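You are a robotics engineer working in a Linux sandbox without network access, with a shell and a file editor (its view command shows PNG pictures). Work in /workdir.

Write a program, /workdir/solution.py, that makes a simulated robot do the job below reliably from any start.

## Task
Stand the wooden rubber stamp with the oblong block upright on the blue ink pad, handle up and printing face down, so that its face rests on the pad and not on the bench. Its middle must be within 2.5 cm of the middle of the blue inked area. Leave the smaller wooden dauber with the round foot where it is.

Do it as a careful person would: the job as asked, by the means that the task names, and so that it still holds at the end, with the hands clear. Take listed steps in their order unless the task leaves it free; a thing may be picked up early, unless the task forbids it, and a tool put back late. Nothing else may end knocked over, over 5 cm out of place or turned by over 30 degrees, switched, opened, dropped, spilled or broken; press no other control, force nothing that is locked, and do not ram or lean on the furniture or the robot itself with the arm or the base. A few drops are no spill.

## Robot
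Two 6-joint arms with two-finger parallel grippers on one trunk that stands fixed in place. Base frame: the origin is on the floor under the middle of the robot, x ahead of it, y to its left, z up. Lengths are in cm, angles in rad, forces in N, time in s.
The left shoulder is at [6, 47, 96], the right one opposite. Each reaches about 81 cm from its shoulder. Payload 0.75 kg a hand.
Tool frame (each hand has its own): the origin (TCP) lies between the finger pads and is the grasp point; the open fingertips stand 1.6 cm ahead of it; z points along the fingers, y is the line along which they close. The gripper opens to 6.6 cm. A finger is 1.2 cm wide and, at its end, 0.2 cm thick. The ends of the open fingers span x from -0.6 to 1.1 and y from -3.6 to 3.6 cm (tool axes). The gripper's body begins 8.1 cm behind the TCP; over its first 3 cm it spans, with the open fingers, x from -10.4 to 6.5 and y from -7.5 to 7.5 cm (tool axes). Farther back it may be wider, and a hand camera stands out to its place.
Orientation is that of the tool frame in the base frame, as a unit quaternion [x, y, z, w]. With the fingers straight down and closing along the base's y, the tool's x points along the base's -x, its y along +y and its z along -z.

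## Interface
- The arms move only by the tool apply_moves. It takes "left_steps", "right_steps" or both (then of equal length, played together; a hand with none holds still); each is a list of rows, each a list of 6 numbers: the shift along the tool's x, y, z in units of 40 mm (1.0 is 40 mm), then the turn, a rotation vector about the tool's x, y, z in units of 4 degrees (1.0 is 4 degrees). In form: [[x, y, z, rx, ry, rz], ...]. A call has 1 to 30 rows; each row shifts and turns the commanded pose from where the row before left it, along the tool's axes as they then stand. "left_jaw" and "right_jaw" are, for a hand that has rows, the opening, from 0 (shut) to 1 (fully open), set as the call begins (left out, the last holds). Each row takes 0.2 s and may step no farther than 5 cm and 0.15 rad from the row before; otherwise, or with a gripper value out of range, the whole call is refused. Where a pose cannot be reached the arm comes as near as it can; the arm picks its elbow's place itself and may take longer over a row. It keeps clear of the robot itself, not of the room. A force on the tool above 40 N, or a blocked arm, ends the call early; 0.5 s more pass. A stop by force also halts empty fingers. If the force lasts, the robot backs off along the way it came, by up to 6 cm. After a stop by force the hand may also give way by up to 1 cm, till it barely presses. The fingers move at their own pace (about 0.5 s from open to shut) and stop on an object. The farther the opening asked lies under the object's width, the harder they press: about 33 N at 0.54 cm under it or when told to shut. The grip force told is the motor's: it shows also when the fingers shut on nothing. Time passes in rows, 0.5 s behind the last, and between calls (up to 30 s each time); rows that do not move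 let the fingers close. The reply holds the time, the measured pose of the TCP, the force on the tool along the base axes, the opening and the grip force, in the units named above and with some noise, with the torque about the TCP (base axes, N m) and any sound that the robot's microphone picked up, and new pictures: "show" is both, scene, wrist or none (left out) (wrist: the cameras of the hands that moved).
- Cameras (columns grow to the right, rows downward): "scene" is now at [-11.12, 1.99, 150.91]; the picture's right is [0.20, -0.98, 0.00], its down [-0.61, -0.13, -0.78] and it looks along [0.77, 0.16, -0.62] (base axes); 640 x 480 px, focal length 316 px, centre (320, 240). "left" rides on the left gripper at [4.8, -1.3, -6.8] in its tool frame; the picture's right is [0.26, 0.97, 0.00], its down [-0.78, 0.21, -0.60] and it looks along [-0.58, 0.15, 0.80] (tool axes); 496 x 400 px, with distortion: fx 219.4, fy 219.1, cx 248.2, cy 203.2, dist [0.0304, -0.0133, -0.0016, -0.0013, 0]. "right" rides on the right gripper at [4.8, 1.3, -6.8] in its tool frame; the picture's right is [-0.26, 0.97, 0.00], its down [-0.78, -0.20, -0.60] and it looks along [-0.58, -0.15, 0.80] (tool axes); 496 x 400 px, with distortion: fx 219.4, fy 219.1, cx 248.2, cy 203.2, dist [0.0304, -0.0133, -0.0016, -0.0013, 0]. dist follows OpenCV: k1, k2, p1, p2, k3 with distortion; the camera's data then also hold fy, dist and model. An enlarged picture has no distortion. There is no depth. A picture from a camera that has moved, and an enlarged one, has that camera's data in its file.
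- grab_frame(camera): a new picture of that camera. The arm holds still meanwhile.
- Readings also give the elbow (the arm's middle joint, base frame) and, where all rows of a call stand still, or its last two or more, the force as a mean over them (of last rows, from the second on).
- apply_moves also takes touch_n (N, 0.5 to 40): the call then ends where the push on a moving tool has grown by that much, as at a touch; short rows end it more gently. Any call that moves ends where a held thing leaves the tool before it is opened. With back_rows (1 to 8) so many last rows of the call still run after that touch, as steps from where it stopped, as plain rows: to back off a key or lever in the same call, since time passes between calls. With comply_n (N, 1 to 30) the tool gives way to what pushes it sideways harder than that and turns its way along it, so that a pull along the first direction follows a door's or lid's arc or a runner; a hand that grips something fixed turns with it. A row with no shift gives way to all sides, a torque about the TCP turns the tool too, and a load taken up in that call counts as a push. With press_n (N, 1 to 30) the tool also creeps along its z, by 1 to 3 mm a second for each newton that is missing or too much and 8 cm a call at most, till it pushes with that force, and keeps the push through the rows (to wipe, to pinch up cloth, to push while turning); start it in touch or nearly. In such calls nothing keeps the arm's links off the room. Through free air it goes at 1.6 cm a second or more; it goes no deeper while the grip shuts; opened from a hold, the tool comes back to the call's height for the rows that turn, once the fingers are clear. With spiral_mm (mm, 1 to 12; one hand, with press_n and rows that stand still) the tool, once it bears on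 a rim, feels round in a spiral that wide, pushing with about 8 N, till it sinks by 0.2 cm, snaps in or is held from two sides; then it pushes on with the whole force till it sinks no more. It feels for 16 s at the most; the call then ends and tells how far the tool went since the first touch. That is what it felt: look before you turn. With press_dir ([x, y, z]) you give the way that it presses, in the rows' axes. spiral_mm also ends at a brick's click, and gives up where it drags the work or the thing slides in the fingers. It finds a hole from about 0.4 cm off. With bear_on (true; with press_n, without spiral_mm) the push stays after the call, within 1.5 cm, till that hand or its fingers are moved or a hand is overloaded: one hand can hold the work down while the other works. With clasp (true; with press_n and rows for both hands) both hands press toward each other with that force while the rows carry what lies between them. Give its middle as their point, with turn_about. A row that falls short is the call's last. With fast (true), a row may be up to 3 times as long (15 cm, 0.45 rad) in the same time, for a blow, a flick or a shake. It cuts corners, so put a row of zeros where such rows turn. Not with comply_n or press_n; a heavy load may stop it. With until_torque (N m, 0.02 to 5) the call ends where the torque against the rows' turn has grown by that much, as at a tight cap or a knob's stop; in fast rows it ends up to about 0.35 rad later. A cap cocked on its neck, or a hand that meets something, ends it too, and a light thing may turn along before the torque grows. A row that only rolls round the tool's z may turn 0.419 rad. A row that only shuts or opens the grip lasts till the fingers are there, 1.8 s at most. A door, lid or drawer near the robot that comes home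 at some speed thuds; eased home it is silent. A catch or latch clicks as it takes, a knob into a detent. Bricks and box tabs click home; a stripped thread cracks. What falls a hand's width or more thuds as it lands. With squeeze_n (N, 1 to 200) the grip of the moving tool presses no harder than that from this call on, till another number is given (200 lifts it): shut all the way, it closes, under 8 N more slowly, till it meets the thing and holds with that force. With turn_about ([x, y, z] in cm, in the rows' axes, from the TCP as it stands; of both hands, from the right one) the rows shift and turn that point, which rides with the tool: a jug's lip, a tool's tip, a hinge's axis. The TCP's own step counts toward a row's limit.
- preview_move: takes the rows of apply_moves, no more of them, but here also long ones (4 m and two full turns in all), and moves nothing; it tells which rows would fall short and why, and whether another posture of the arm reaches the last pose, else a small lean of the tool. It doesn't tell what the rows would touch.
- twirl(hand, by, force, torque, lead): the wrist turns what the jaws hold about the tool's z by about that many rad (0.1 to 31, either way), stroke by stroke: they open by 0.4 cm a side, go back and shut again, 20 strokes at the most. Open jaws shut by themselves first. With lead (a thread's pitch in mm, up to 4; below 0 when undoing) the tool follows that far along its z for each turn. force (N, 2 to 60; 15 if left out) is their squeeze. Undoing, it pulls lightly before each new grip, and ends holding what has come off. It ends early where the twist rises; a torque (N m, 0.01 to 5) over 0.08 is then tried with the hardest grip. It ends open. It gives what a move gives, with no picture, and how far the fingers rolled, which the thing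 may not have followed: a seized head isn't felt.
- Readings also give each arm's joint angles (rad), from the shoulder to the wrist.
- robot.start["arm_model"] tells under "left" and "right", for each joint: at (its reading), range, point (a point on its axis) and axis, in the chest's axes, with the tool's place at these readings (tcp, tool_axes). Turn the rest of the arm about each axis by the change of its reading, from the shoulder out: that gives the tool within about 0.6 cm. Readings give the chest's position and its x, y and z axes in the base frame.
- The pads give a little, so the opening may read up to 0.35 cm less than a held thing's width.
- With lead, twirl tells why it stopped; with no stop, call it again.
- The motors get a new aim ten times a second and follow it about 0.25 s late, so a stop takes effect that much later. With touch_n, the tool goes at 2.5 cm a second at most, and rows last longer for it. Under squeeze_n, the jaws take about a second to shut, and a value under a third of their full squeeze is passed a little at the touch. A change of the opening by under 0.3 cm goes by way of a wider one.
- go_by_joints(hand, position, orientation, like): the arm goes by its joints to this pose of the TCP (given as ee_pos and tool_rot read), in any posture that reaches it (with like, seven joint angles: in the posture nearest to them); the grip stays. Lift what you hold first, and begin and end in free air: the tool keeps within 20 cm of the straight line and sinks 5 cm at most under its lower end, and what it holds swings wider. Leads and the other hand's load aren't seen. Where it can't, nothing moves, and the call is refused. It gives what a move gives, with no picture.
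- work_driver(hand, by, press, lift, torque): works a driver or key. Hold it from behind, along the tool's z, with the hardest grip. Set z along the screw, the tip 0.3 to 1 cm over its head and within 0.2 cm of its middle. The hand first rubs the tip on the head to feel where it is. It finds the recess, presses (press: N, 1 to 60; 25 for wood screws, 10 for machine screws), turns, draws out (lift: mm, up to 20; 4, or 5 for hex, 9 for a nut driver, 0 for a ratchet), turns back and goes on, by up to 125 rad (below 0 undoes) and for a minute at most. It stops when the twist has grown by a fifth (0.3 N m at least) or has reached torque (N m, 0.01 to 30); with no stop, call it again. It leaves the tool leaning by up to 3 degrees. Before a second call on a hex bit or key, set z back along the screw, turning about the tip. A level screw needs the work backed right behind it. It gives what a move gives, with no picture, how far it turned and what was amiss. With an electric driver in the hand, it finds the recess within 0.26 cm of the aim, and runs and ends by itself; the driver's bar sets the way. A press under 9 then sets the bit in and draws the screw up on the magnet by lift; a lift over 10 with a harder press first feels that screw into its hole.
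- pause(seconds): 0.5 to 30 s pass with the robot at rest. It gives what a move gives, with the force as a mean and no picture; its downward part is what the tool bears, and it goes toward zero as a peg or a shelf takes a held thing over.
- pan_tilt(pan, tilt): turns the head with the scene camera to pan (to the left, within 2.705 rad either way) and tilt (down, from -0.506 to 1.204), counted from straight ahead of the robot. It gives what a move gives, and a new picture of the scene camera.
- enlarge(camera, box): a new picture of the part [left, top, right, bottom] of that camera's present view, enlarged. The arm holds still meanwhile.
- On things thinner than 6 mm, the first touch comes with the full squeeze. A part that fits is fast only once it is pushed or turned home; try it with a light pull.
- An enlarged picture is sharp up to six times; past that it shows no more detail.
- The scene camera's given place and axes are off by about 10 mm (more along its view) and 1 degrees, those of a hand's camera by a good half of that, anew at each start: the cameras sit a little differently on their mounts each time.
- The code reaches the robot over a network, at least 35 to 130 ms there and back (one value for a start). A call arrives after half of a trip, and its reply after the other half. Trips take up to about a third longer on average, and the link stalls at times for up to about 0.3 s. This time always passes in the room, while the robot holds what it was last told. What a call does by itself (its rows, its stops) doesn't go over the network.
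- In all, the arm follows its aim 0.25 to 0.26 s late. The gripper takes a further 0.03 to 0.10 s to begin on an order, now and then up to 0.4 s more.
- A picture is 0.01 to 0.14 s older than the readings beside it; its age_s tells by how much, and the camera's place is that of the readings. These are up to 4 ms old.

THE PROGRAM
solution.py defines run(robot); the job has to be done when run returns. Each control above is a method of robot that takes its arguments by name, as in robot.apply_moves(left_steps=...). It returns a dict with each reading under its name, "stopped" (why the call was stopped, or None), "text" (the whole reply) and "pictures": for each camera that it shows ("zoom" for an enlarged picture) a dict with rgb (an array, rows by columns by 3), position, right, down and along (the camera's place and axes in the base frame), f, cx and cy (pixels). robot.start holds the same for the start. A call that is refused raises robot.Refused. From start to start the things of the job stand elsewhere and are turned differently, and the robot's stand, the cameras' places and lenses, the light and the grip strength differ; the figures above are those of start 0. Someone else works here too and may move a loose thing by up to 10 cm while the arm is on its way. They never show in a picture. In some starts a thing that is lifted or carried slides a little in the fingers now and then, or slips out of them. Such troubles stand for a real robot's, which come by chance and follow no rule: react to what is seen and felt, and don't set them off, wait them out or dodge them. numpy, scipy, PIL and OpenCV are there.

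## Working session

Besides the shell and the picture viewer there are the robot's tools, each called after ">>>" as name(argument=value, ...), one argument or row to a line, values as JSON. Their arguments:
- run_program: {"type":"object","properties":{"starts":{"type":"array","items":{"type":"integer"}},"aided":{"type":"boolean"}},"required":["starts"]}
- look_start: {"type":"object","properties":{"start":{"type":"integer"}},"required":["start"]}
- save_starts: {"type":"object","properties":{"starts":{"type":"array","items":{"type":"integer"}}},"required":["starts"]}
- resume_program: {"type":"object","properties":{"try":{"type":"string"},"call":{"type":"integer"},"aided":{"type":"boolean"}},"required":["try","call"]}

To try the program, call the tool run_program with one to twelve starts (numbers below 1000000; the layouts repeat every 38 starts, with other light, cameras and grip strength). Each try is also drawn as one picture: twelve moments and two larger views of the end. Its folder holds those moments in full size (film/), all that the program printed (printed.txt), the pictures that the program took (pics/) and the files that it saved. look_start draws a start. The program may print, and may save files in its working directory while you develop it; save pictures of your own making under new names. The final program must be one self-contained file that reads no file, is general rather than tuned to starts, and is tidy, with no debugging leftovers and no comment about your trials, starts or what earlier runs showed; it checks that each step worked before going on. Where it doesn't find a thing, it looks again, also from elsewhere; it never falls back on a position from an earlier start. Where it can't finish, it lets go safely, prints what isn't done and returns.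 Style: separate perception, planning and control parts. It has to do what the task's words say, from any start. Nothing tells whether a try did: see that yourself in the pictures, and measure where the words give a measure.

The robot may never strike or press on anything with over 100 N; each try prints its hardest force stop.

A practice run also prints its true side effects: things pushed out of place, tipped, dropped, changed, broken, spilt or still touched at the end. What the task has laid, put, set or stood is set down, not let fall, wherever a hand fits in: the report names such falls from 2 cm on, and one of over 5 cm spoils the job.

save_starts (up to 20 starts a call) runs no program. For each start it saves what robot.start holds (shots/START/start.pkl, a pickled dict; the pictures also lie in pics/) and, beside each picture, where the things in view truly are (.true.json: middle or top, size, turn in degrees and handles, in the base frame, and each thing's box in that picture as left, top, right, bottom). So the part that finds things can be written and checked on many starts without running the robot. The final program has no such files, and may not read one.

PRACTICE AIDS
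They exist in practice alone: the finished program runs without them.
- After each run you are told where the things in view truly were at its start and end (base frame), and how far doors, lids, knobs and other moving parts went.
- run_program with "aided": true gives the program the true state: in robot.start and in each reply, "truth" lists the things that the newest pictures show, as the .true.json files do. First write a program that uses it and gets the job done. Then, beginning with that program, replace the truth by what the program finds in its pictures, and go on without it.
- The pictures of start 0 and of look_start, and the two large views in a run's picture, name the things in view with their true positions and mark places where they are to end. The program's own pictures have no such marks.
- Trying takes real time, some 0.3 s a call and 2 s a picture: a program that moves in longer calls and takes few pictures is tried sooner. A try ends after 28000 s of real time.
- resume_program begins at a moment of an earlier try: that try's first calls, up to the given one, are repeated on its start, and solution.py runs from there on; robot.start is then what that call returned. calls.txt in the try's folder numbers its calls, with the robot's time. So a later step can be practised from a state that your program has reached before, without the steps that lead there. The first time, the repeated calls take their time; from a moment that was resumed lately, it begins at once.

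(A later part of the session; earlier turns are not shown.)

View /workdir/tmp/m0.png

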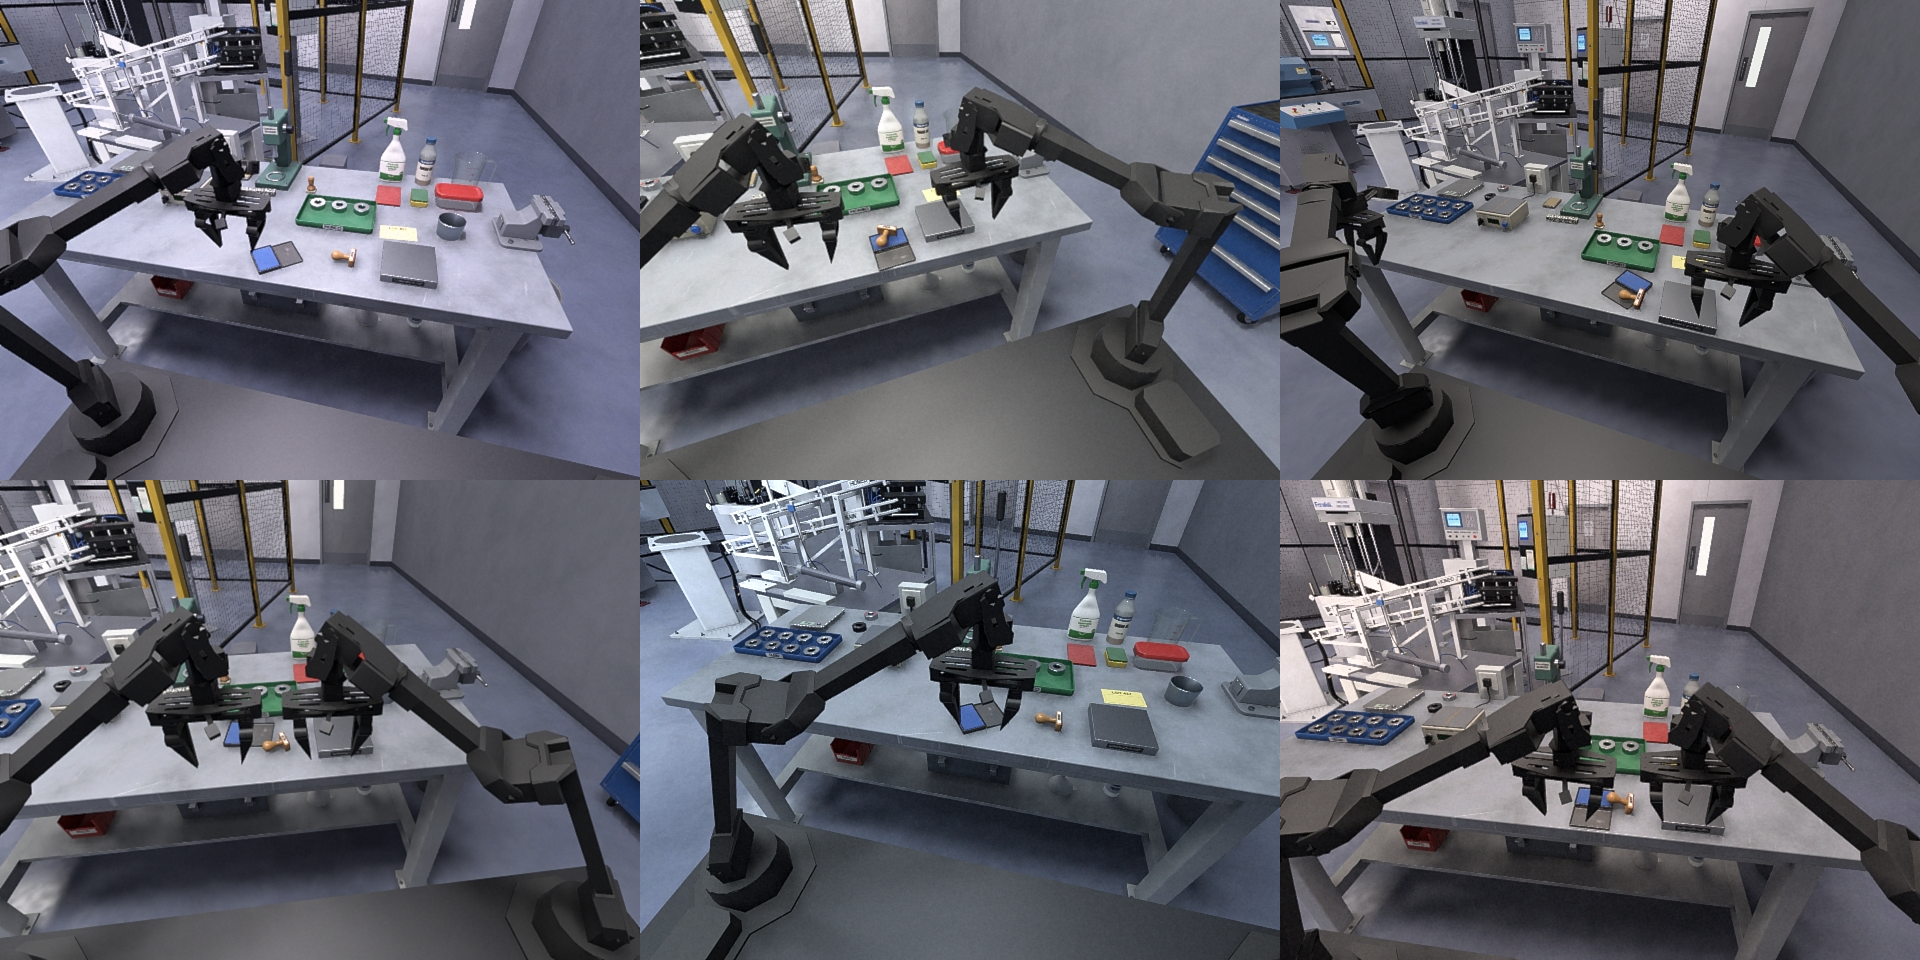

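View /workdir/tmp/m6.png

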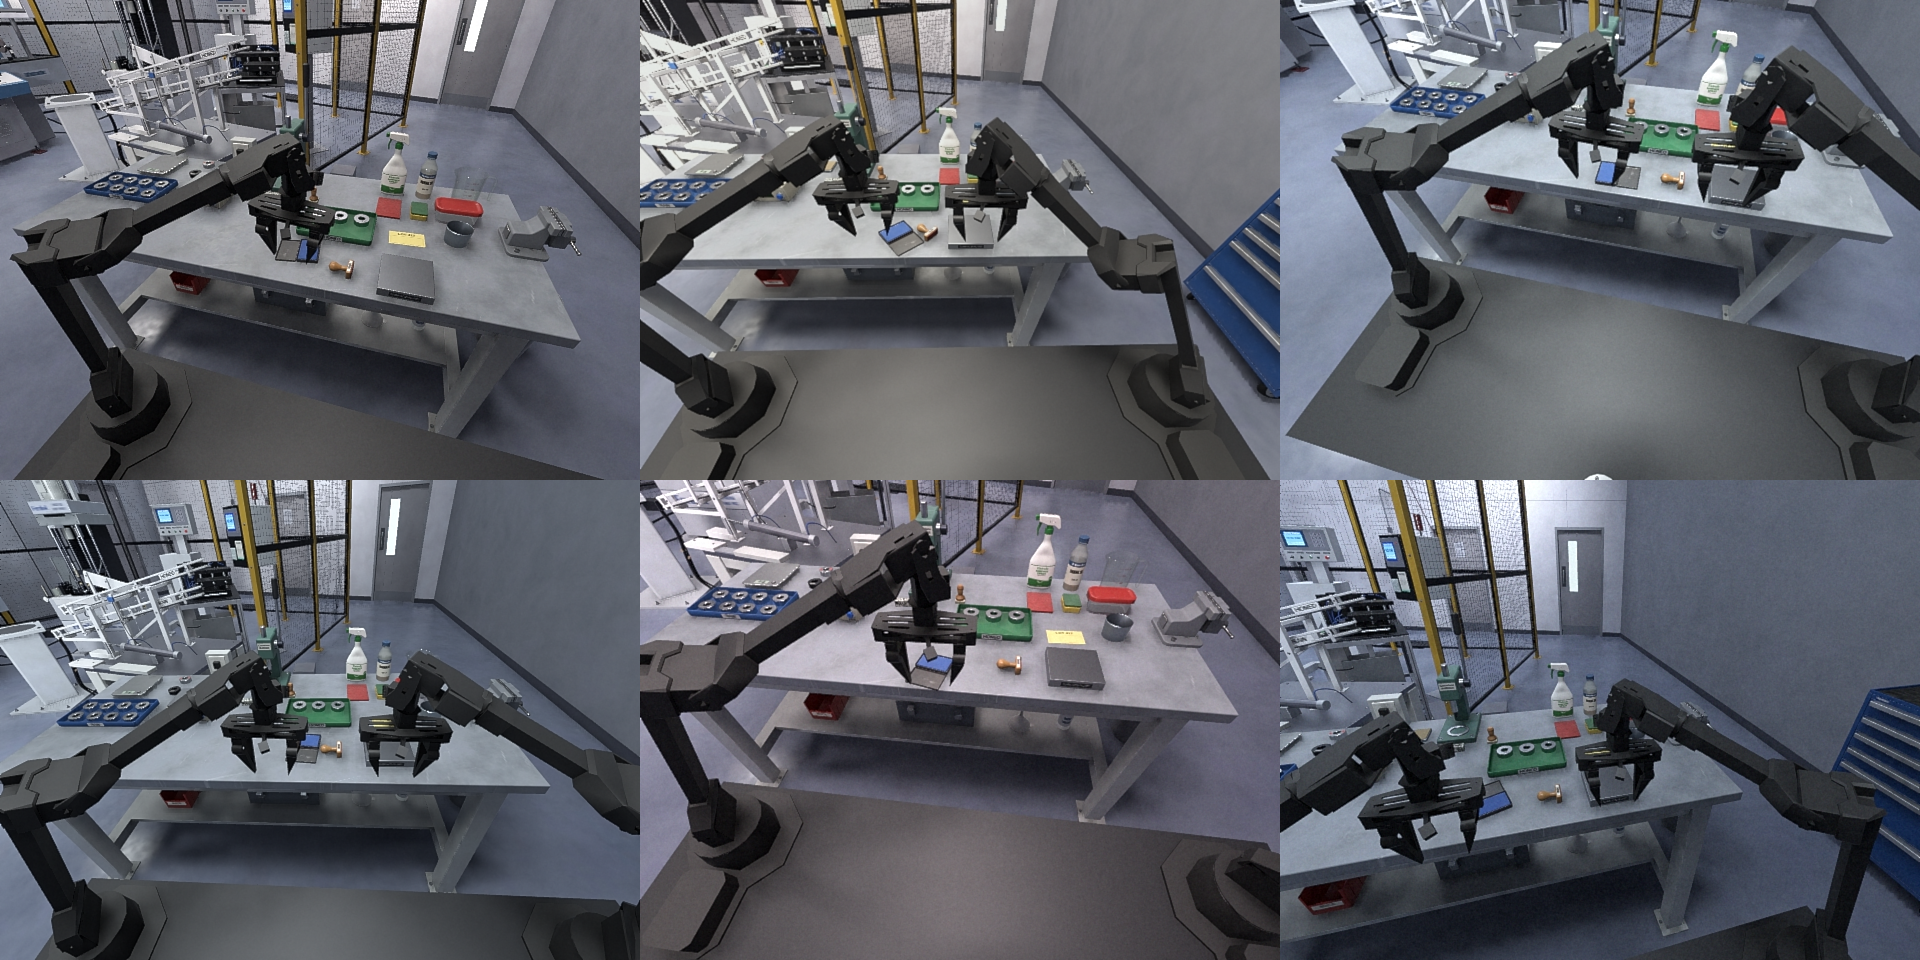

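View /workdir/tmp/m12.png

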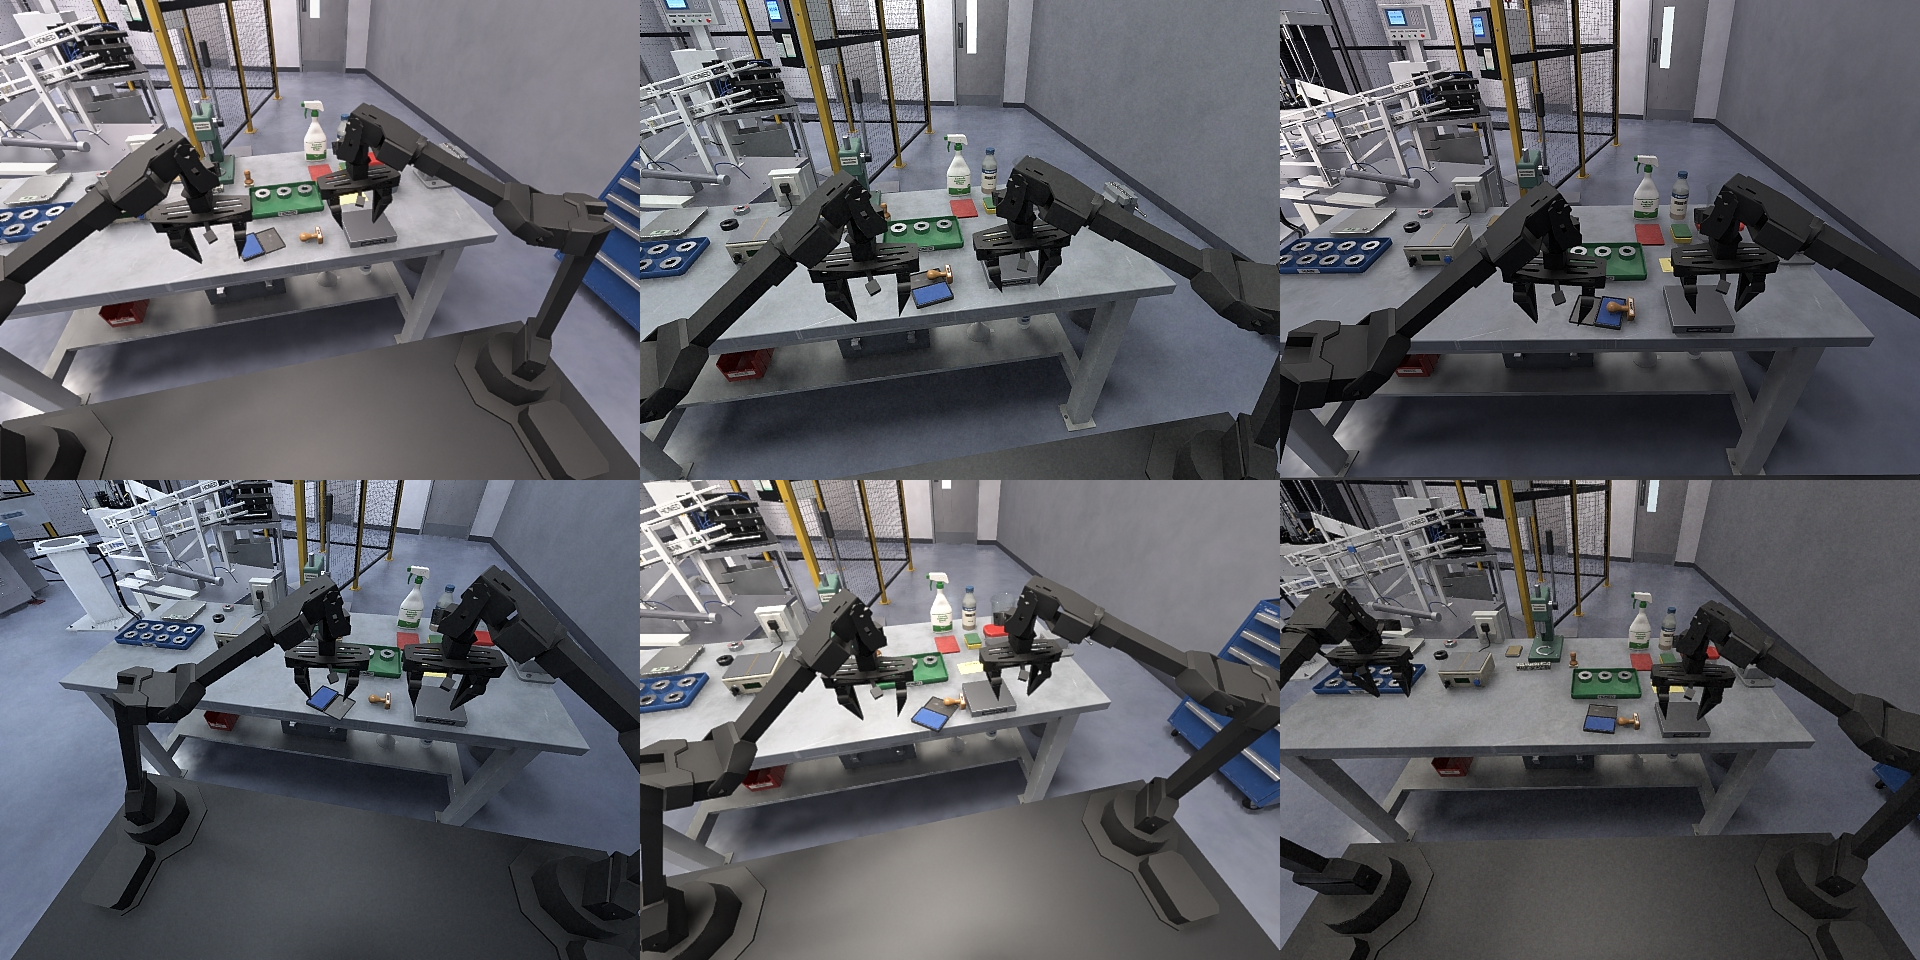

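>>> save_starts(
  starts=[20,21,22,23,24,25,26,27,28,29,30,31,32,33,34,35,36,37,38,39],
)

```text
shots/20: start.pkl, pics/000_scene.true.json, pics/000_right.true.json, pics/000_left.true.json
shots/21: start.pkl, pics/000_scene.true.json, pics/000_right.true.json, pics/000_left.true.json
shots/22: start.pkl, pics/000_scene.true.json, pics/000_right.true.json, pics/000_left.true.json
shots/23: start.pkl, pics/000_scene.true.json, pics/000_right.true.json, pics/000_left.true.json
shots/24: start.pkl, pics/000_scene.true.json, pics/000_right.true.json, pics/000_left.true.json
shots/25: start.pkl, pics/000_scene.true.json, pics/000_right.true.json, pics/000_left.true.json
shots/26: start.pkl, pics/000_scene.true.json, pics/000_right.true.json, pics/000_left.true.json
shots/27: start.pkl, pics/000_scene.true.json, pics/000_right.true.json, pics/000_left.true.json
shots/28: start.pkl, pics/000_scene.true.json, pics/000_right.true.json, pics/000_left.true.json
shots/29: start.pkl, pics/000_scene.true.json, pics/000_right.true.json, pics/000_left.true.json
shots/30: start.pkl, pics/000_scene.true.json, pics/000_right.true.json, pics/000_left.true.json
shots/31: start.pkl, pics/000_scene.true.json, pics/000_right.true.json, pics/000_left.true.json
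shots/32: start.pkl, pics/000_scene.true.json, pics/000_right.true.json, pics/000_left.true.json
shots/33: start.pkl, pics/000_scene.true.json, pics/000_right.true.json, pics/000_left.true.json
shots/34: start.pkl, pics/000_scene.true.json, pics/000_right.true.json, pics/000_left.true.json
shots/35: start.pkl, pics/000_scene.true.json, pics/000_right.true.json, pics/000_left.true.json
shots/36: start.pkl, pics/000_scene.true.json, pics/000_right.true.json, pics/000_left.true.json
shots/37: start.pkl, pics/000_scene.true.json, pics/000_right.true.json, pics/000_left.true.json
shots/38: start.pkl, pics/000_scene.true.json, pics/000_right.true.json, pics/000_left.true.json
shots/39: start.pkl, pics/000_scene.true.json, pics/000_right.true.json, pics/000_left.true.json
```

```bash
cd /workdir; cat > summ.py <<'E'
import json,pickle,sys,glob,os
for s in sorted(int(x) for x in os.listdir('shots')):
    if s<int(sys.argv[1]): continue
    t=json.load(open(f'shots/{s}/pics/000_scene.true.json'))
    st=pickle.load(open(f'shots/{s}/start.pkl','rb'))
    a=t['things'][0]; b=t['things'][1]
    sp=[x['centre'] for x in t['things'] if x['name']=='surface plate']
    print(s, st['left_ee_pos'][:2], st['right_ee_pos'][:2],'|',a['centre'],a['size'],a['yaw'],a['tilt'],a['handles'],'| pad',b['top'],b['yaw'],sp, set(x['name'] for x in t['things'])-{'rubber stamp','ink pad','surface plate'})
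E
python3 summ.py 20;  python3 -c "
import cv2,numpy as np,json
ims=[]
for s in range(40):
    im=cv2.imread(f'shots/{s}/pics/000_scene.png')
    b=json.load(open(f'shots/{s}/pics/000_scene.true.json'))['things'][0].get('box',[300,230,330,250])
    cx,cy=(b[0]+b[2])//2-10,(b[1]+b[3])//2
    c=cv2.resize(im[cy-40:cy+40,cx-64:cx+64],None,fx=3,fy=3,interpolation=cv2.INTER_CUBIC)
    cv2.putText(c,str(s),(5,20),0,0.7,(0,255,255),2)
    ims.append(c)
cv2.imwrite('tmp/crops.png',np.vstack([np.hstack(ims[k:k+5]) for k in range(0,40,5)]))
"
```

```text
20 [29.96, 18.94] [28.23, -6.89] | [59.3, 14.1, 86.6] [6.2, 3.2, 7.8] 0.0 89 [[59.3, 16.2, 86.6]] | pad [65.5, 24.4, 86.4] 28.0 [[60.3, -6.0, 86.5]] set()
21 [27.47, 9.38] [28.49, -21.07] | [68.0, -4.4, 87.1] [6.2, 3.2, 7.8] -5.0 94 [[68.1, -2.3, 87.0]] | pad [59.0, -4.7, 86.4] -62.0 [] set()
22 [27.81, 8.36] [28.77, -20.7] | [58.8, -5.4, 86.8] [6.2, 3.2, 7.8] 9.0 85 [[58.5, -3.3, 87.0]] | pad [53.5, 3.2, 86.4] -159.0 [[59.8, -26.0, 86.5]] set()
23 [26.65, 11.56] [26.04, -12.82] | [55.6, -5.9, 86.6] [6.2, 3.2, 7.8] 0.0 89 [[55.6, -3.8, 86.6]] | pad [52.1, 9.4, 86.4] -115.0 [[56.6, -26.0, 86.5]] set()
24 [30.13, 18.75] [27.94, -7.81] | [62.0, 3.1, 86.6] [6.2, 3.2, 7.8] 0.0 89 [[62.0, 5.3, 86.6]] | pad [70.6, 16.4, 86.4] 96.0 [] set()
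25 [28.17, 7.26] [28.35, -21.3] | [56.2, -7.6, 87.2] [6.2, 3.2, 7.8] 58.0 95 [[54.3, -6.5, 87.0]] | pad [55.2, -0.6, 86.4] 166.0 [[58.9, -26.0, 86.5]] set()
26 [27.99, 7.63] [30.12, -18.67] | [57.4, -0.9, 87.4] [6.2, 3.2, 7.8] 12.0 74 [[56.9, 1.1, 88.0]] | pad [53.0, 2.6, 86.4] -26.0 [[58.5, -21.0, 86.5]] set()
27 [27.76, 8.56] [26.72, -11.27] | [61.6, -4.9, 86.6] [6.2, 3.2, 7.8] -4.0 89 [[61.7, -2.7, 86.6]] | pad [63.2, 7.4, 86.4] 105.0 [] set()
28 [28.18, 7.14] [30.17, -18.6] | [62.1, -4.7, 86.9] [6.2, 3.2, 7.8] 7.0 87 [[61.8, -2.6, 87.0]] | pad [57.6, 3.8, 86.4] -174.0 [[63.0, -26.7, 86.5]] set()
29 [27.19, 10.24] [28.98, -20.44] | [59.3, -6.0, 86.6] [6.2, 3.2, 7.8] 0.0 89 [[59.3, -3.8, 86.6]] | pad [53.4, 4.3, 86.4] 4.0 [[60.3, -26.0, 86.5]] set()
30 [26.88, 10.98] [26.79, -11.16] | [57.2, -6.0, 86.6] [6.2, 3.2, 7.8] 0.0 89 [[57.2, -3.8, 86.6]] | pad [58.9, 14.3, 86.4] 145.0 [[58.2, -26.0, 86.5]] set()
31 [27.83, 8.4] [25.5, -65.45] | [62.0, -3.8, 86.6] [6.2, 3.2, 7.8] 0.0 89 [[62.0, -1.6, 86.6]] | pad [68.7, 14.1, 86.4] 156.0 [] set()
32 [27.83, 8.42] [25.88, -13.14] | [59.1, -2.1, 86.6] [6.2, 3.2, 7.8] -15.0 89 [[59.7, 0.0, 86.6]] | pad [56.4, 6.3, 86.4] 8.0 [[59.9, -16.0, 86.5]] set()
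33 [28.57, 21.01] [30.06, -46.99] | [55.5, 12.3, 87.1] [6.2, 3.2, 7.8] 29.0 93 [[54.4, 14.2, 87.0]] | pad [61.6, 17.2, 86.4] 127.0 [] set()
34 [25.97, 13.03] [27.71, -8.63] | [56.2, 11.2, 87.4] [6.2, 3.2, 7.8] -5.0 74 [[56.4, 13.2, 88.0]] | pad [59.4, 16.5, 86.4] 30.0 [[57.8, -6.0, 86.5]] set()
35 [31.11, 16.97] [27.75, -8.62] | [57.9, -6.0, 86.6] [6.2, 3.2, 7.8] 0.0 89 [[57.9, -3.8, 86.6]] | pad [60.6, 18.1, 86.4] -155.0 [[58.9, -26.0, 86.5]] set()
36 [30.45, 18.14] [27.26, -9.98] | [62.0, 7.3, 86.6] [6.2, 3.2, 7.8] 0.0 89 [[62.0, 9.4, 86.6]] | pad [60.3, 18.3, 86.4] 81.0 [] set()
37 [30.97, 17.21] [27.2, -10.1] | [67.0, -3.3, 86.6] [6.2, 3.2, 7.8] 0.0 89 [[67.0, -1.2, 86.6]] | pad [66.2, 18.3, 86.4] 153.0 [] set()
38 [27.7, 22.16] [30.02, -47.03] | [62.0, 10.8, 86.6] [6.2, 3.2, 7.8] 0.0 89 [[62.0, 12.9, 86.6]] | pad [56.4, 34.5, 86.4] -143.0 [] set()
39 [27.41, 9.59] [28.97, -20.38] | [58.6, -2.4, 88.0] [6.2, 3.2, 7.8] 63.0 91 [[56.7, -1.3, 88.0]] | pad [59.0, -3.5, 86.4] 95.0 [[63.0, -22.2, 86.5]] set()
```

View /workdir/tmp/crops.png

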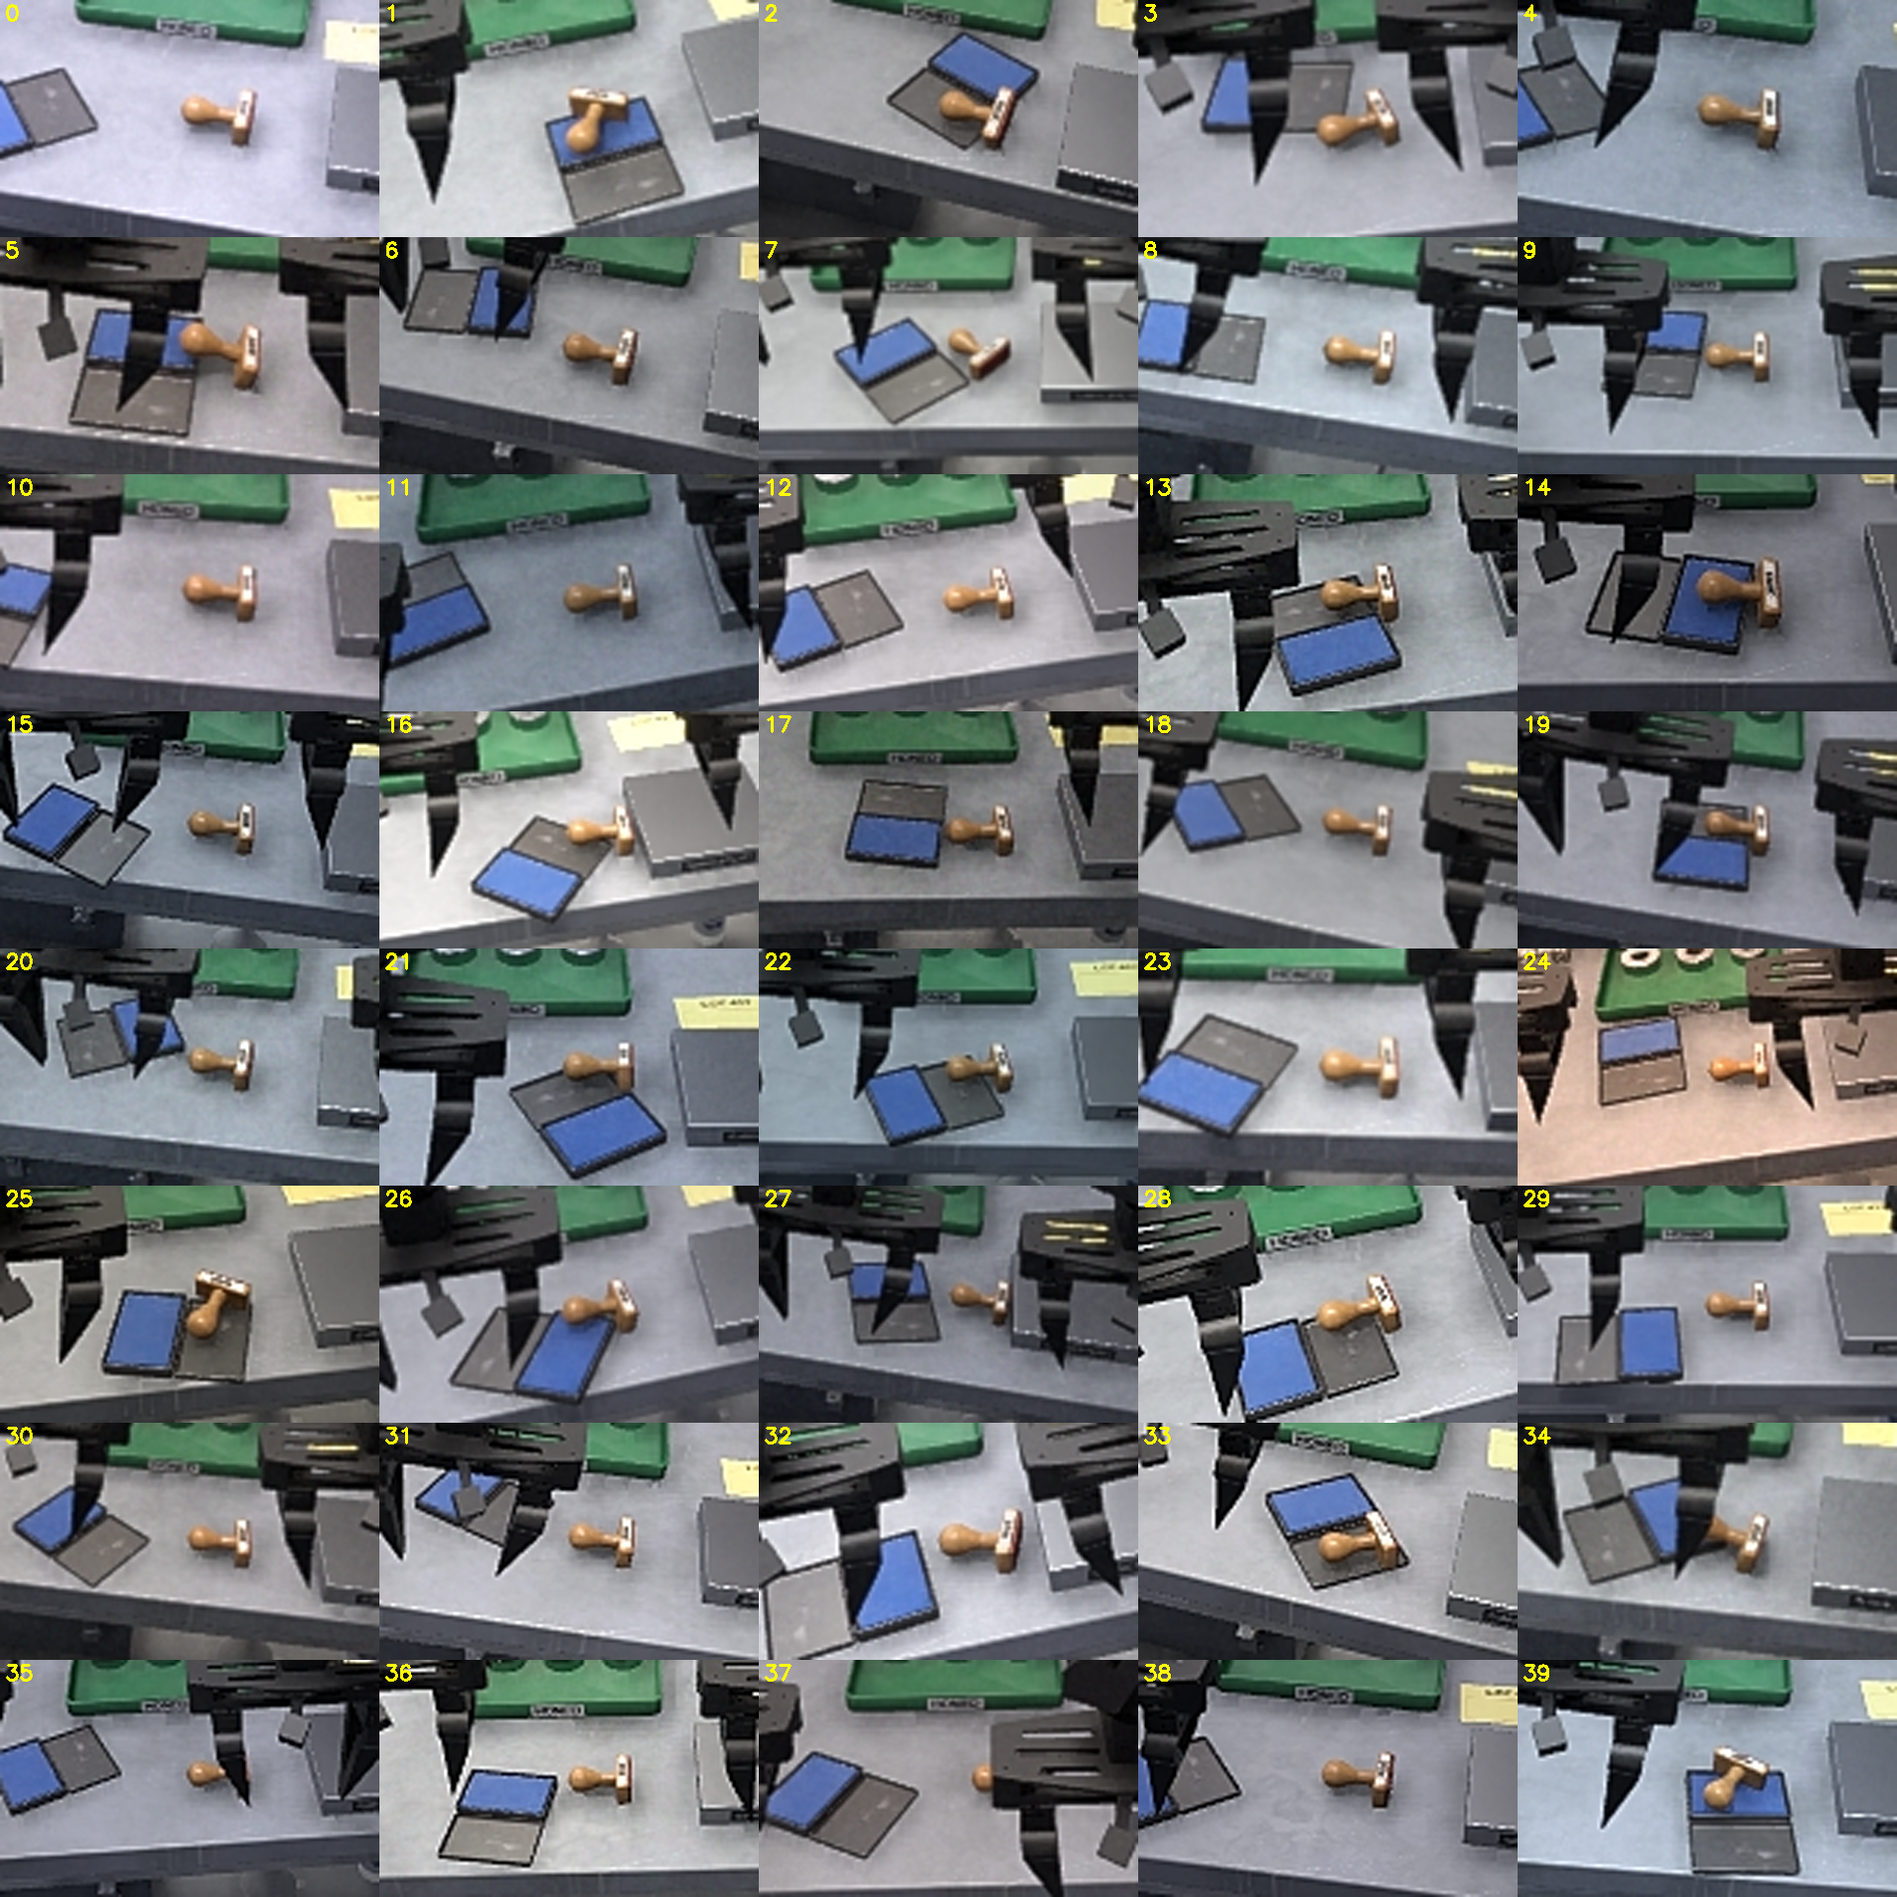

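```bash
cd /workdir; cat > solution.py <<'E'
import numpy as np, os, pickle, sys
def run(robot):
    print(os.getcwd(), os.listdir('.'), os.path.exists('/workdir/summ.py'), sys.version)
    r=robot.enlarge(camera='scene', box=[318,238,372,278])
    print(r['text']); print({k:(v if k!='rgb' else v.shape) for k,v in r['pictures']['zoom'].items()}); print(r.keys())
    r=robot.enlarge(camera='scene', box=[224,218,330,298])
    print({k:(v if k!='rgb' else v.shape) for k,v in r['pictures']['zoom'].items()})
    r=robot.enlarge(camera='scene', box=[200,160,460,320])
    print({k:(v if k!='rgb' else v.shape) for k,v in r['pictures']['zoom'].items()})
    r=robot.enlarge(camera='left', box=[100,150,300,300])
    print({k:(v if k!='rgb' else v.shape) for k,v in r['pictures']['zoom'].items()})
    for i in range(3):
        r=robot.apply_moves(left_steps=[[0]*6]*2)
        print(r['clock'],r['left_ee_pos'],r['left_tool_rot'])
    r=robot.apply_moves(left_steps=[[-1,0,0,0,0,0]]*6)
    print(r['text'])
    for i in range(3):
        r=robot.apply_moves(left_steps=[[0]*6]*2)
        print(r['clock'],r['left_ee_pos'],r['left_tool_rot'])
    for i in range(6):
        r=robot.apply_moves(left_steps=[[0,0,-0.05,0,0,0]])
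        print(r['clock'],r['left_ee_pos'],r['left_tool_rot'])
    for i in range(6):
        r=robot.apply_moves(left_steps=[[0,0,0.05,0,0,0]])
        print(r['clock'],r['left_ee_pos'],r['left_tool_rot'])
    r=robot.preview_move(left_steps=[[-1,0,0,0,0,0]]*6)
    print(r)
    r=robot.pan_tilt(pan=0.0,tilt=0.72)
    print(r['text'], r.get('truth'))
E
```

```text
(no output)
```

>>> run_program(
  starts=[0],
  aided=true,
)

```text
start 0: the program ran to its end; ended at 20 s after 25 calls; force stops 0; side effects: none; picture: runs/003_start0/film.png
truly, at the start (base frame, cm): rubber stamp middle [62.0, 10.8, 86.6], turned 0.0 degrees; ink pad top [56.4, 34.5, 86.4], turned -143.0 degrees; ink pad middle [58.6, 31.6, 85.8], turned -143.0 degrees
truly, at the end (base frame, cm): rubber stamp middle [62.0, 10.8, 86.6], turned 0.0 degrees; ink pad top [56.4, 34.5, 86.4], turned -143.0 degrees; ink pad middle [58.6, 31.6, 85.8], turned -143.0 degrees
[48.94, 27.7, 113.85] [0.0, 1.0, 0.001, -0.002]
10.9 [48.78, 27.79, 114.29] [0.0, 1.0, -0.001, 0.0]
11.7 [48.78, 27.79, 114.29] [0.0, 1.0, -0.001, 0.0]
12.6 [48.79, 27.79, 114.29] [0.0, 1.0, -0.001, 0.0]
13.4 [48.9, 27.76, 113.99] [0.0, 1.0, 0.001, -0.002]
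14.2 [49.09, 27.71, 113.44] [0.0, 1.0, 0.003, -0.006]
15.1 [49.34, 27.57, 112.45] [0.0, 1.0, 0.006, -0.014]
15.9 [49.39, 27.54, 112.23] [0.0, 1.0, 0.006, -0.014]
16.7 [49.43, 27.58, 112.1] [0.0, 1.0, 0.006, -0.013]
17.5 [49.38, 27.6, 112.01] [0.0, 1.0, 0.006, -0.013]
18.4 [49.3, 27.65, 111.75] [0.0, 1.0, 0.006, -0.013]
{'stopped': None, 'text': 'left hand would fall short: row 1, 2, 3, 4, 5, 6 (row 1: joint 5 at its end (1 is at the shoulder); short by 3.0 cm and 0.0 rad; no clear posture reaches the last pose from here)', 'left hand would fall short': 'row 1, 2, 3, 4, 5, 6 (row 1: joint 5 at its end (1 is at the shoulder); short by 3.0 cm and 0.0 rad; no clear posture reaches the last pose from here)', 'truth': [{'name': 'rubber stamp', 'centre': [62.0, 10.8, 86.6], 'size': [6.2, 3.2, 7.8], 'yaw': 0.0, 'tilt': 89, 'foot_top_z': [84.9, 88.2], 'handles': [[62.0, 12.9, 86.6]]}, {'name': 'ink pad', 'top': [56.4, 34.5, 86.4], 'size': [9.6, 5.8], 'yaw': -143.0}, {'name': 'ink pad', 'centre': [58.6, 31.6, 85.8], 'size': [11.0, 14.4, 1.6], 'yaw': -143.0, 'tilt': 0, 'foot_top_z': [85.0, 86.6]}], 'pictures': {}}
clock: 19.8
left_ee_pos: [49.29, 27.65, 111.75]
left_tool_rot: [0.0, 1.0, 0.006, -0.013]
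left_ft_force: [27.2, -11.5, 14.2]
left_torque: [0.09, 0.38, -0.02]
left_gripper_width: 6.6
left_finger_force: 0.0
left_joint angles: [0.421, 0.579, 0.0, 0.511, 0.0, 2.082, 0.419]
left_elbow: [25.5, 38.29, 117.8]
right_ee_pos: [30.03, -47.08, 115.84]
right_tool_rot: [0.003, 1.0, -0.001, -0.004]
right_ft_force: [-0.3, 0.6, -1.0]
right_torque: [-0.01, -0.12, -0.03]
right_gripper_width: 6.6
right_finger_force: 0.1
right_joint angles: [-0.002, -0.335, 0.0, 1.583, -0.002, 1.904, 0.002]
right_elbow: [1.68, -47.0, 126.3]
chest position: [0.01, -0.01, 96.0]
chest axes: [[1.0, 0.0, 0.0], [0.0, 1.0, 0.0], [0.0, 0.0, 1.0]]
head pan, tilt: [0.002, 0.719] [{'name': 'rubber stamp', 'centre': [62.0, 10.8, 86.6], 'size': [6.2, 3.2, 7.8], 'yaw': 0.0, 'tilt': 89, 'foot_top_z': [84.9, 88.2], 'handles': [[62.0, 12.9, 86.6]]}, {'name': 'ink pad', 'top': [56.4, 34.5, 86.4], 'size': [9.6, 5.8], 'yaw': -143.0}, {'name': 'ink pad', 'centre': [58.6, 31.6, 85.8], 'size': [11.0, 14.4, 1.6], 'yaw': -143.0, 'tilt': 0, 'foot_top_z': [85.0, 86.6]}]
```

```bash
cd /workdir; ls -R runs/003_start0; head -c 6000 runs/003_start0/printed.txt; cat runs/003_start0/calls.txt | head -8
```

```text
runs/003_start0:
calls.txt
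film
film.png
pics
printed.txt
solution.py

runs/003_start0/film:
00_0s.png
01_0s.png
02_5s.png
03_5s.png
04_11s.png
05_11s.png
06_17s.png
07_17s.png
08_20s.png
09_20s.png
10_20s.png
11_20s.png

runs/003_start0/pics:
000_left.json
000_left.png
000_right.json
000_right.png
000_scene.json
000_scene.png
001_zoom.json
001_zoom.png
002_zoom.json
002_zoom.png
003_zoom.json
003_zoom.png
004_zoom.json
004_zoom.png
028_scene.json
028_scene.png
/workdir/runs/003_start0 ['.link', 'solution.py', 'printed.txt', 'pics'] True 3.13.15 (main, Aug  5 2026, 12:25:43) [GCC 15.3.0]
11.85 times; it has an f, cx and cy of its own
{'position': array([-11.12,   1.99, 150.91]), 'right': array([ 0.2037, -0.979 ,  0.    ]), 'down': array([-0.6093, -0.1268, -0.7827]), 'along': array([ 0.7663,  0.1595, -0.6224]), 'f': 3739.6, 'cx': 23.7, 'cy': 26.7, 'age_s': 0.031, 'rgb': (480, 640, 3)}
dict_keys(['stopped', 'text', '11.85 times; it has an f, cx and cy of its own', 'truth', 'pictures'])
{'position': array([-11.12,   1.99, 150.91]), 'right': array([ 0.2037, -0.979 ,  0.    ]), 'down': array([-0.6093, -0.1268, -0.7827]), 'along': array([ 0.7663,  0.1595, -0.6224]), 'f': 1893.2, 'cx': 578.0, 'cy': 132.0, 'age_s': 0.029, 'rgb': (480, 640, 3)}
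{'position': array([-11.12,   1.99, 150.91]), 'right': array([ 0.2037, -0.979 ,  0.    ]), 'down': array([-0.6093, -0.1268, -0.7827]), 'along': array([ 0.7663,  0.1595, -0.6224]), 'f': 776.7, 'cx': 295.4, 'cy': 240.0, 'age_s': 0.026, 'rgb': (480, 640, 3)}
{'position': array([ 26.45,  26.77, 120.94]), 'right': array([-0.2536,  0.9673,  0.0075]), 'down': array([0.7799, 0.2   , 0.593 ]), 'along': array([ 0.5721,  0.1562, -0.8051]), 'f': 549.6, 'cx': 366.3, 'cy': 142.6, 'age_s': 0.024, 'rgb': (394, 496, 3)}
1.5 [31.14, 27.94, 114.05] [0.001, 1.0, 0.003, -0.003]
2.5 [31.13, 27.94, 114.06] [0.001, 1.0, 0.003, -0.003]
3.6 [31.13, 27.94, 114.06] [0.001, 1.0, 0.003, -0.003]
clock: 5.3
left_ee_pos: [48.94, 27.66, 114.21]
left_tool_rot: [0.001, 1.0, -0.002, 0.004]
left_ft_force: [-4.7, 2.2, -0.2]
left_torque: [-0.05, -0.34, 0.09]
left_gripper_width: 6.6
left_finger_force: 0.1
left_joint angles: [0.424, 0.642, 0.0, 0.297, 0.0, 2.194, 0.421]
left_elbow: [26.7, 37.71, 116.49]
left hand out of reach, approached as far as the arm can: row 5 (row 5: joint 5 at its end (1 is at the shoulder); short by 1.9 cm and 0.0 rad)
right_ee_pos: [30.05, -47.06, 115.83]
right_tool_rot: [0.002, 1.0, -0.001, -0.003]
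right_ft_force: [-0.7, 0.8, -1.5]
right_torque: [0.0, -0.24, -0.03]
right_gripper_width: 6.6
right_finger_force: 0.0
right_joint angles: [0.0, -0.337, 0.0, 1.583, -0.002, 1.902, 0.002]
right_elbow: [1.68, -47.0, 126.3]
left joints allow a turn about the tool's z of: [3.491, -2.618]
chest position: [0.01, -0.01, 96.0]
chest axes: [[1.0, 0.0, 0.0], [0.0, 1.0, 0.0], [0.0, 0.0, 1.0]]
head pan, tilt: [0.206, 0.672]
6.3 [48.92, 27.64, 114.04] [0.001, 1.0, -0.001, 0.001]
7.4 [48.93, 27.64, 114.02] [0.001, 1.0, 0.0, 0.001]
8.4 [48.93, 27.65, 113.99] [0.001, 1.0, 0.0, 0.0]
9.2 [48.93, 27.69, 113.84] [0.0, 1.0, 0.001, -0.002]
10.1 [48.94, 27.7, 113.85] [0.0, 1.0, 0.001, -0.002]
10.9 [48.78, 27.79, 114.29] [0.0, 1.0, -0.001, 0.0]
11.7 [48.78, 27.79, 114.29] [0.0, 1.0, -0.001, 0.0]
12.6 [48.79, 27.79, 114.29] [0.0, 1.0, -0.001, 0.0]
13.4 [48.9, 27.76, 113.99] [0.0, 1.0, 0.001, -0.002]
14.2 [49.09, 27.71, 113.44] [0.0, 1.0, 0.003, -0.006]
15.1 [49.34, 27.57, 112.45] [0.0, 1.0, 0.006, -0.014]
15.9 [49.39, 27.54, 112.23] [0.0, 1.0, 0.006, -0.014]
16.7 [49.43, 27.58, 112.1] [0.0, 1.0, 0.006, -0.013]
17.5 [49.38, 27.6, 112.01] [0.0, 1.0, 0.006, -0.013]
18.4 [49.3, 27.65, 111.75] [0.0, 1.0, 0.006, -0.013]
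{'stopped': None, 'text': 'left hand would fall short: row 1, 2, 3, 4, 5, 6 (row 1: joint 5 at its end (1 is at the shoulder); short by 3.0 cm and 0.0 rad; no clear posture reaches the last pose from here)', 'left hand would fall short': 'row 1, 2, 3, 4, 5, 6 (row 1: joint 5 at its end (1 is at the shoulder); short by 3.0 cm and 0.0 rad; no clear posture reaches the last pose from here)', 'truth': [{'name': 'rubber stamp', 'centre': [62.0, 10.8, 86.6], 'size': [6.2, 3.2, 7.8], 'yaw': 0.0, 'tilt': 89, 'foot_top_z': [84.9, 88.2], 'handles': [[62.0, 12.9, 86.6]]}, {'name': 'ink pad', 'top': [56.4, 34.5, 86.4], 'size': [9.6, 5.8], 'yaw': -143.0}, {'name': 'ink pad', 'centre': [58.6, 31.6, 85.8], 'size': [11.0, 14.4, 1.6], 'yaw': -143.0, 'tilt': 0, 'foot_top_z': [85.0, 86.6]}], 'pictures': {}}
clock: 19.8
left_ee_pos: [49.29, 27.65, 111.75]
left_tool_rot: [0.0, 1.0, 0.006, -0.013]
left_ft_force: [27.2, -11.5, 14.2]
left_torque: [0.09, 0.38, -0.02]
left_gripper_width: 6.6
left_finger_force: 0.0
left_joint angles: [0.421, 0.579, 0.0, 0.511, 0.0, 2.082, 0.419]
left_elbow: [25.5, 38.29, 117.8]
right_ee_pos: [30.03, -47.08, 115.84]
right_tool_rot: [0.003, 1.0, -0.001, -0.004]
right_ft_force: [-0.3, 0.6, -1.0]
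right_torque: [-0.01, -0.12, -0.03]
right_gripper_width: 6.6
right_finger_force: 0.1
right_joint angles: [-0.002, -0.335, 0.0, 1.583, -0.002, 1.904, 0.002]
right_elbow: [1.68, -47.0, 126.3]
chest position: [0.01, -0.01, 96.0]
chest axes: [[1.0, 0.0, 0.0], [0.0, 1.0, 0.0], [0.0, 0.0, 1.0]]
head pan, tilt: [0.002, 0.719] [{'name': 'rubber stamp', 'centre': [62.0, 10.8, 86.6], 'size': [6.2, 3.2, 7.8], 'yaw': 0.0, 'tilt': 89, 'foot_top_z': [84.9, 88.2], 'handles': [[62.0, 12.9, 86.6]]}, {'name': 'ink pad', 'top': [56.4, 34.5, 86.4], 'size': [9.6, 5.8], 'yaw': -143.0}, {'name': 'ink pad', 'centre': [58.6, 31.6, 85.8], 'size': [11.0, 14.4, 1.6], 'yaw': -143.0, 'tilt': 0, 'foot_top_z': [85.0, 86.6]}]
1 0.1 s enlarge
2 0.2 s enlarge
3 0.3 s enlarge
4 0.5 s enlarge
5 1.5 s apply_moves
6 2.5 s apply_moves
7 3.6 s apply_moves
8 5.3 s apply_moves
```

```bash
cd /workdir; cat > mont.py <<'E'
import cv2,sys,numpy as np,os
out,cols,w=sys.argv[1],int(sys.argv[2]),int(sys.argv[3]); fs=sys.argv[4:]
h=int(w*0.8); ims=[]
for f in fs:
    im=cv2.imread(f); s=min(w/im.shape[1],h/im.shape[0]); im=cv2.resize(im,None,fx=s,fy=s,interpolation=cv2.INTER_AREA)
    c=np.zeros((h,w,3),np.uint8); c[:im.shape[0],:im.shape[1]]=im[:h,:w]
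    p=f.split('/'); lab=(p[1].split('_')[-1]+' ' if p[0]=='runs' else '')+p[-1][:-4]
    cv2.putText(c,lab,(3,14),0,0.45,(0,0,0),3);cv2.putText(c,lab,(3,14),0,0.45,(0,255,255),1); ims.append(c)
while len(ims)%cols: ims.append(np.zeros((h,w,3),np.uint8))
cv2.imwrite(out,np.vstack([np.hstack(ims[k:k+cols]) for k in range(0,len(ims),cols)]))
E
python3 mont.py tmp/a.png 2 640 runs/003_start0/pics/00[1-4]_zoom.png
```

```text
(no output)
```

View /workdir/tmp/a.png

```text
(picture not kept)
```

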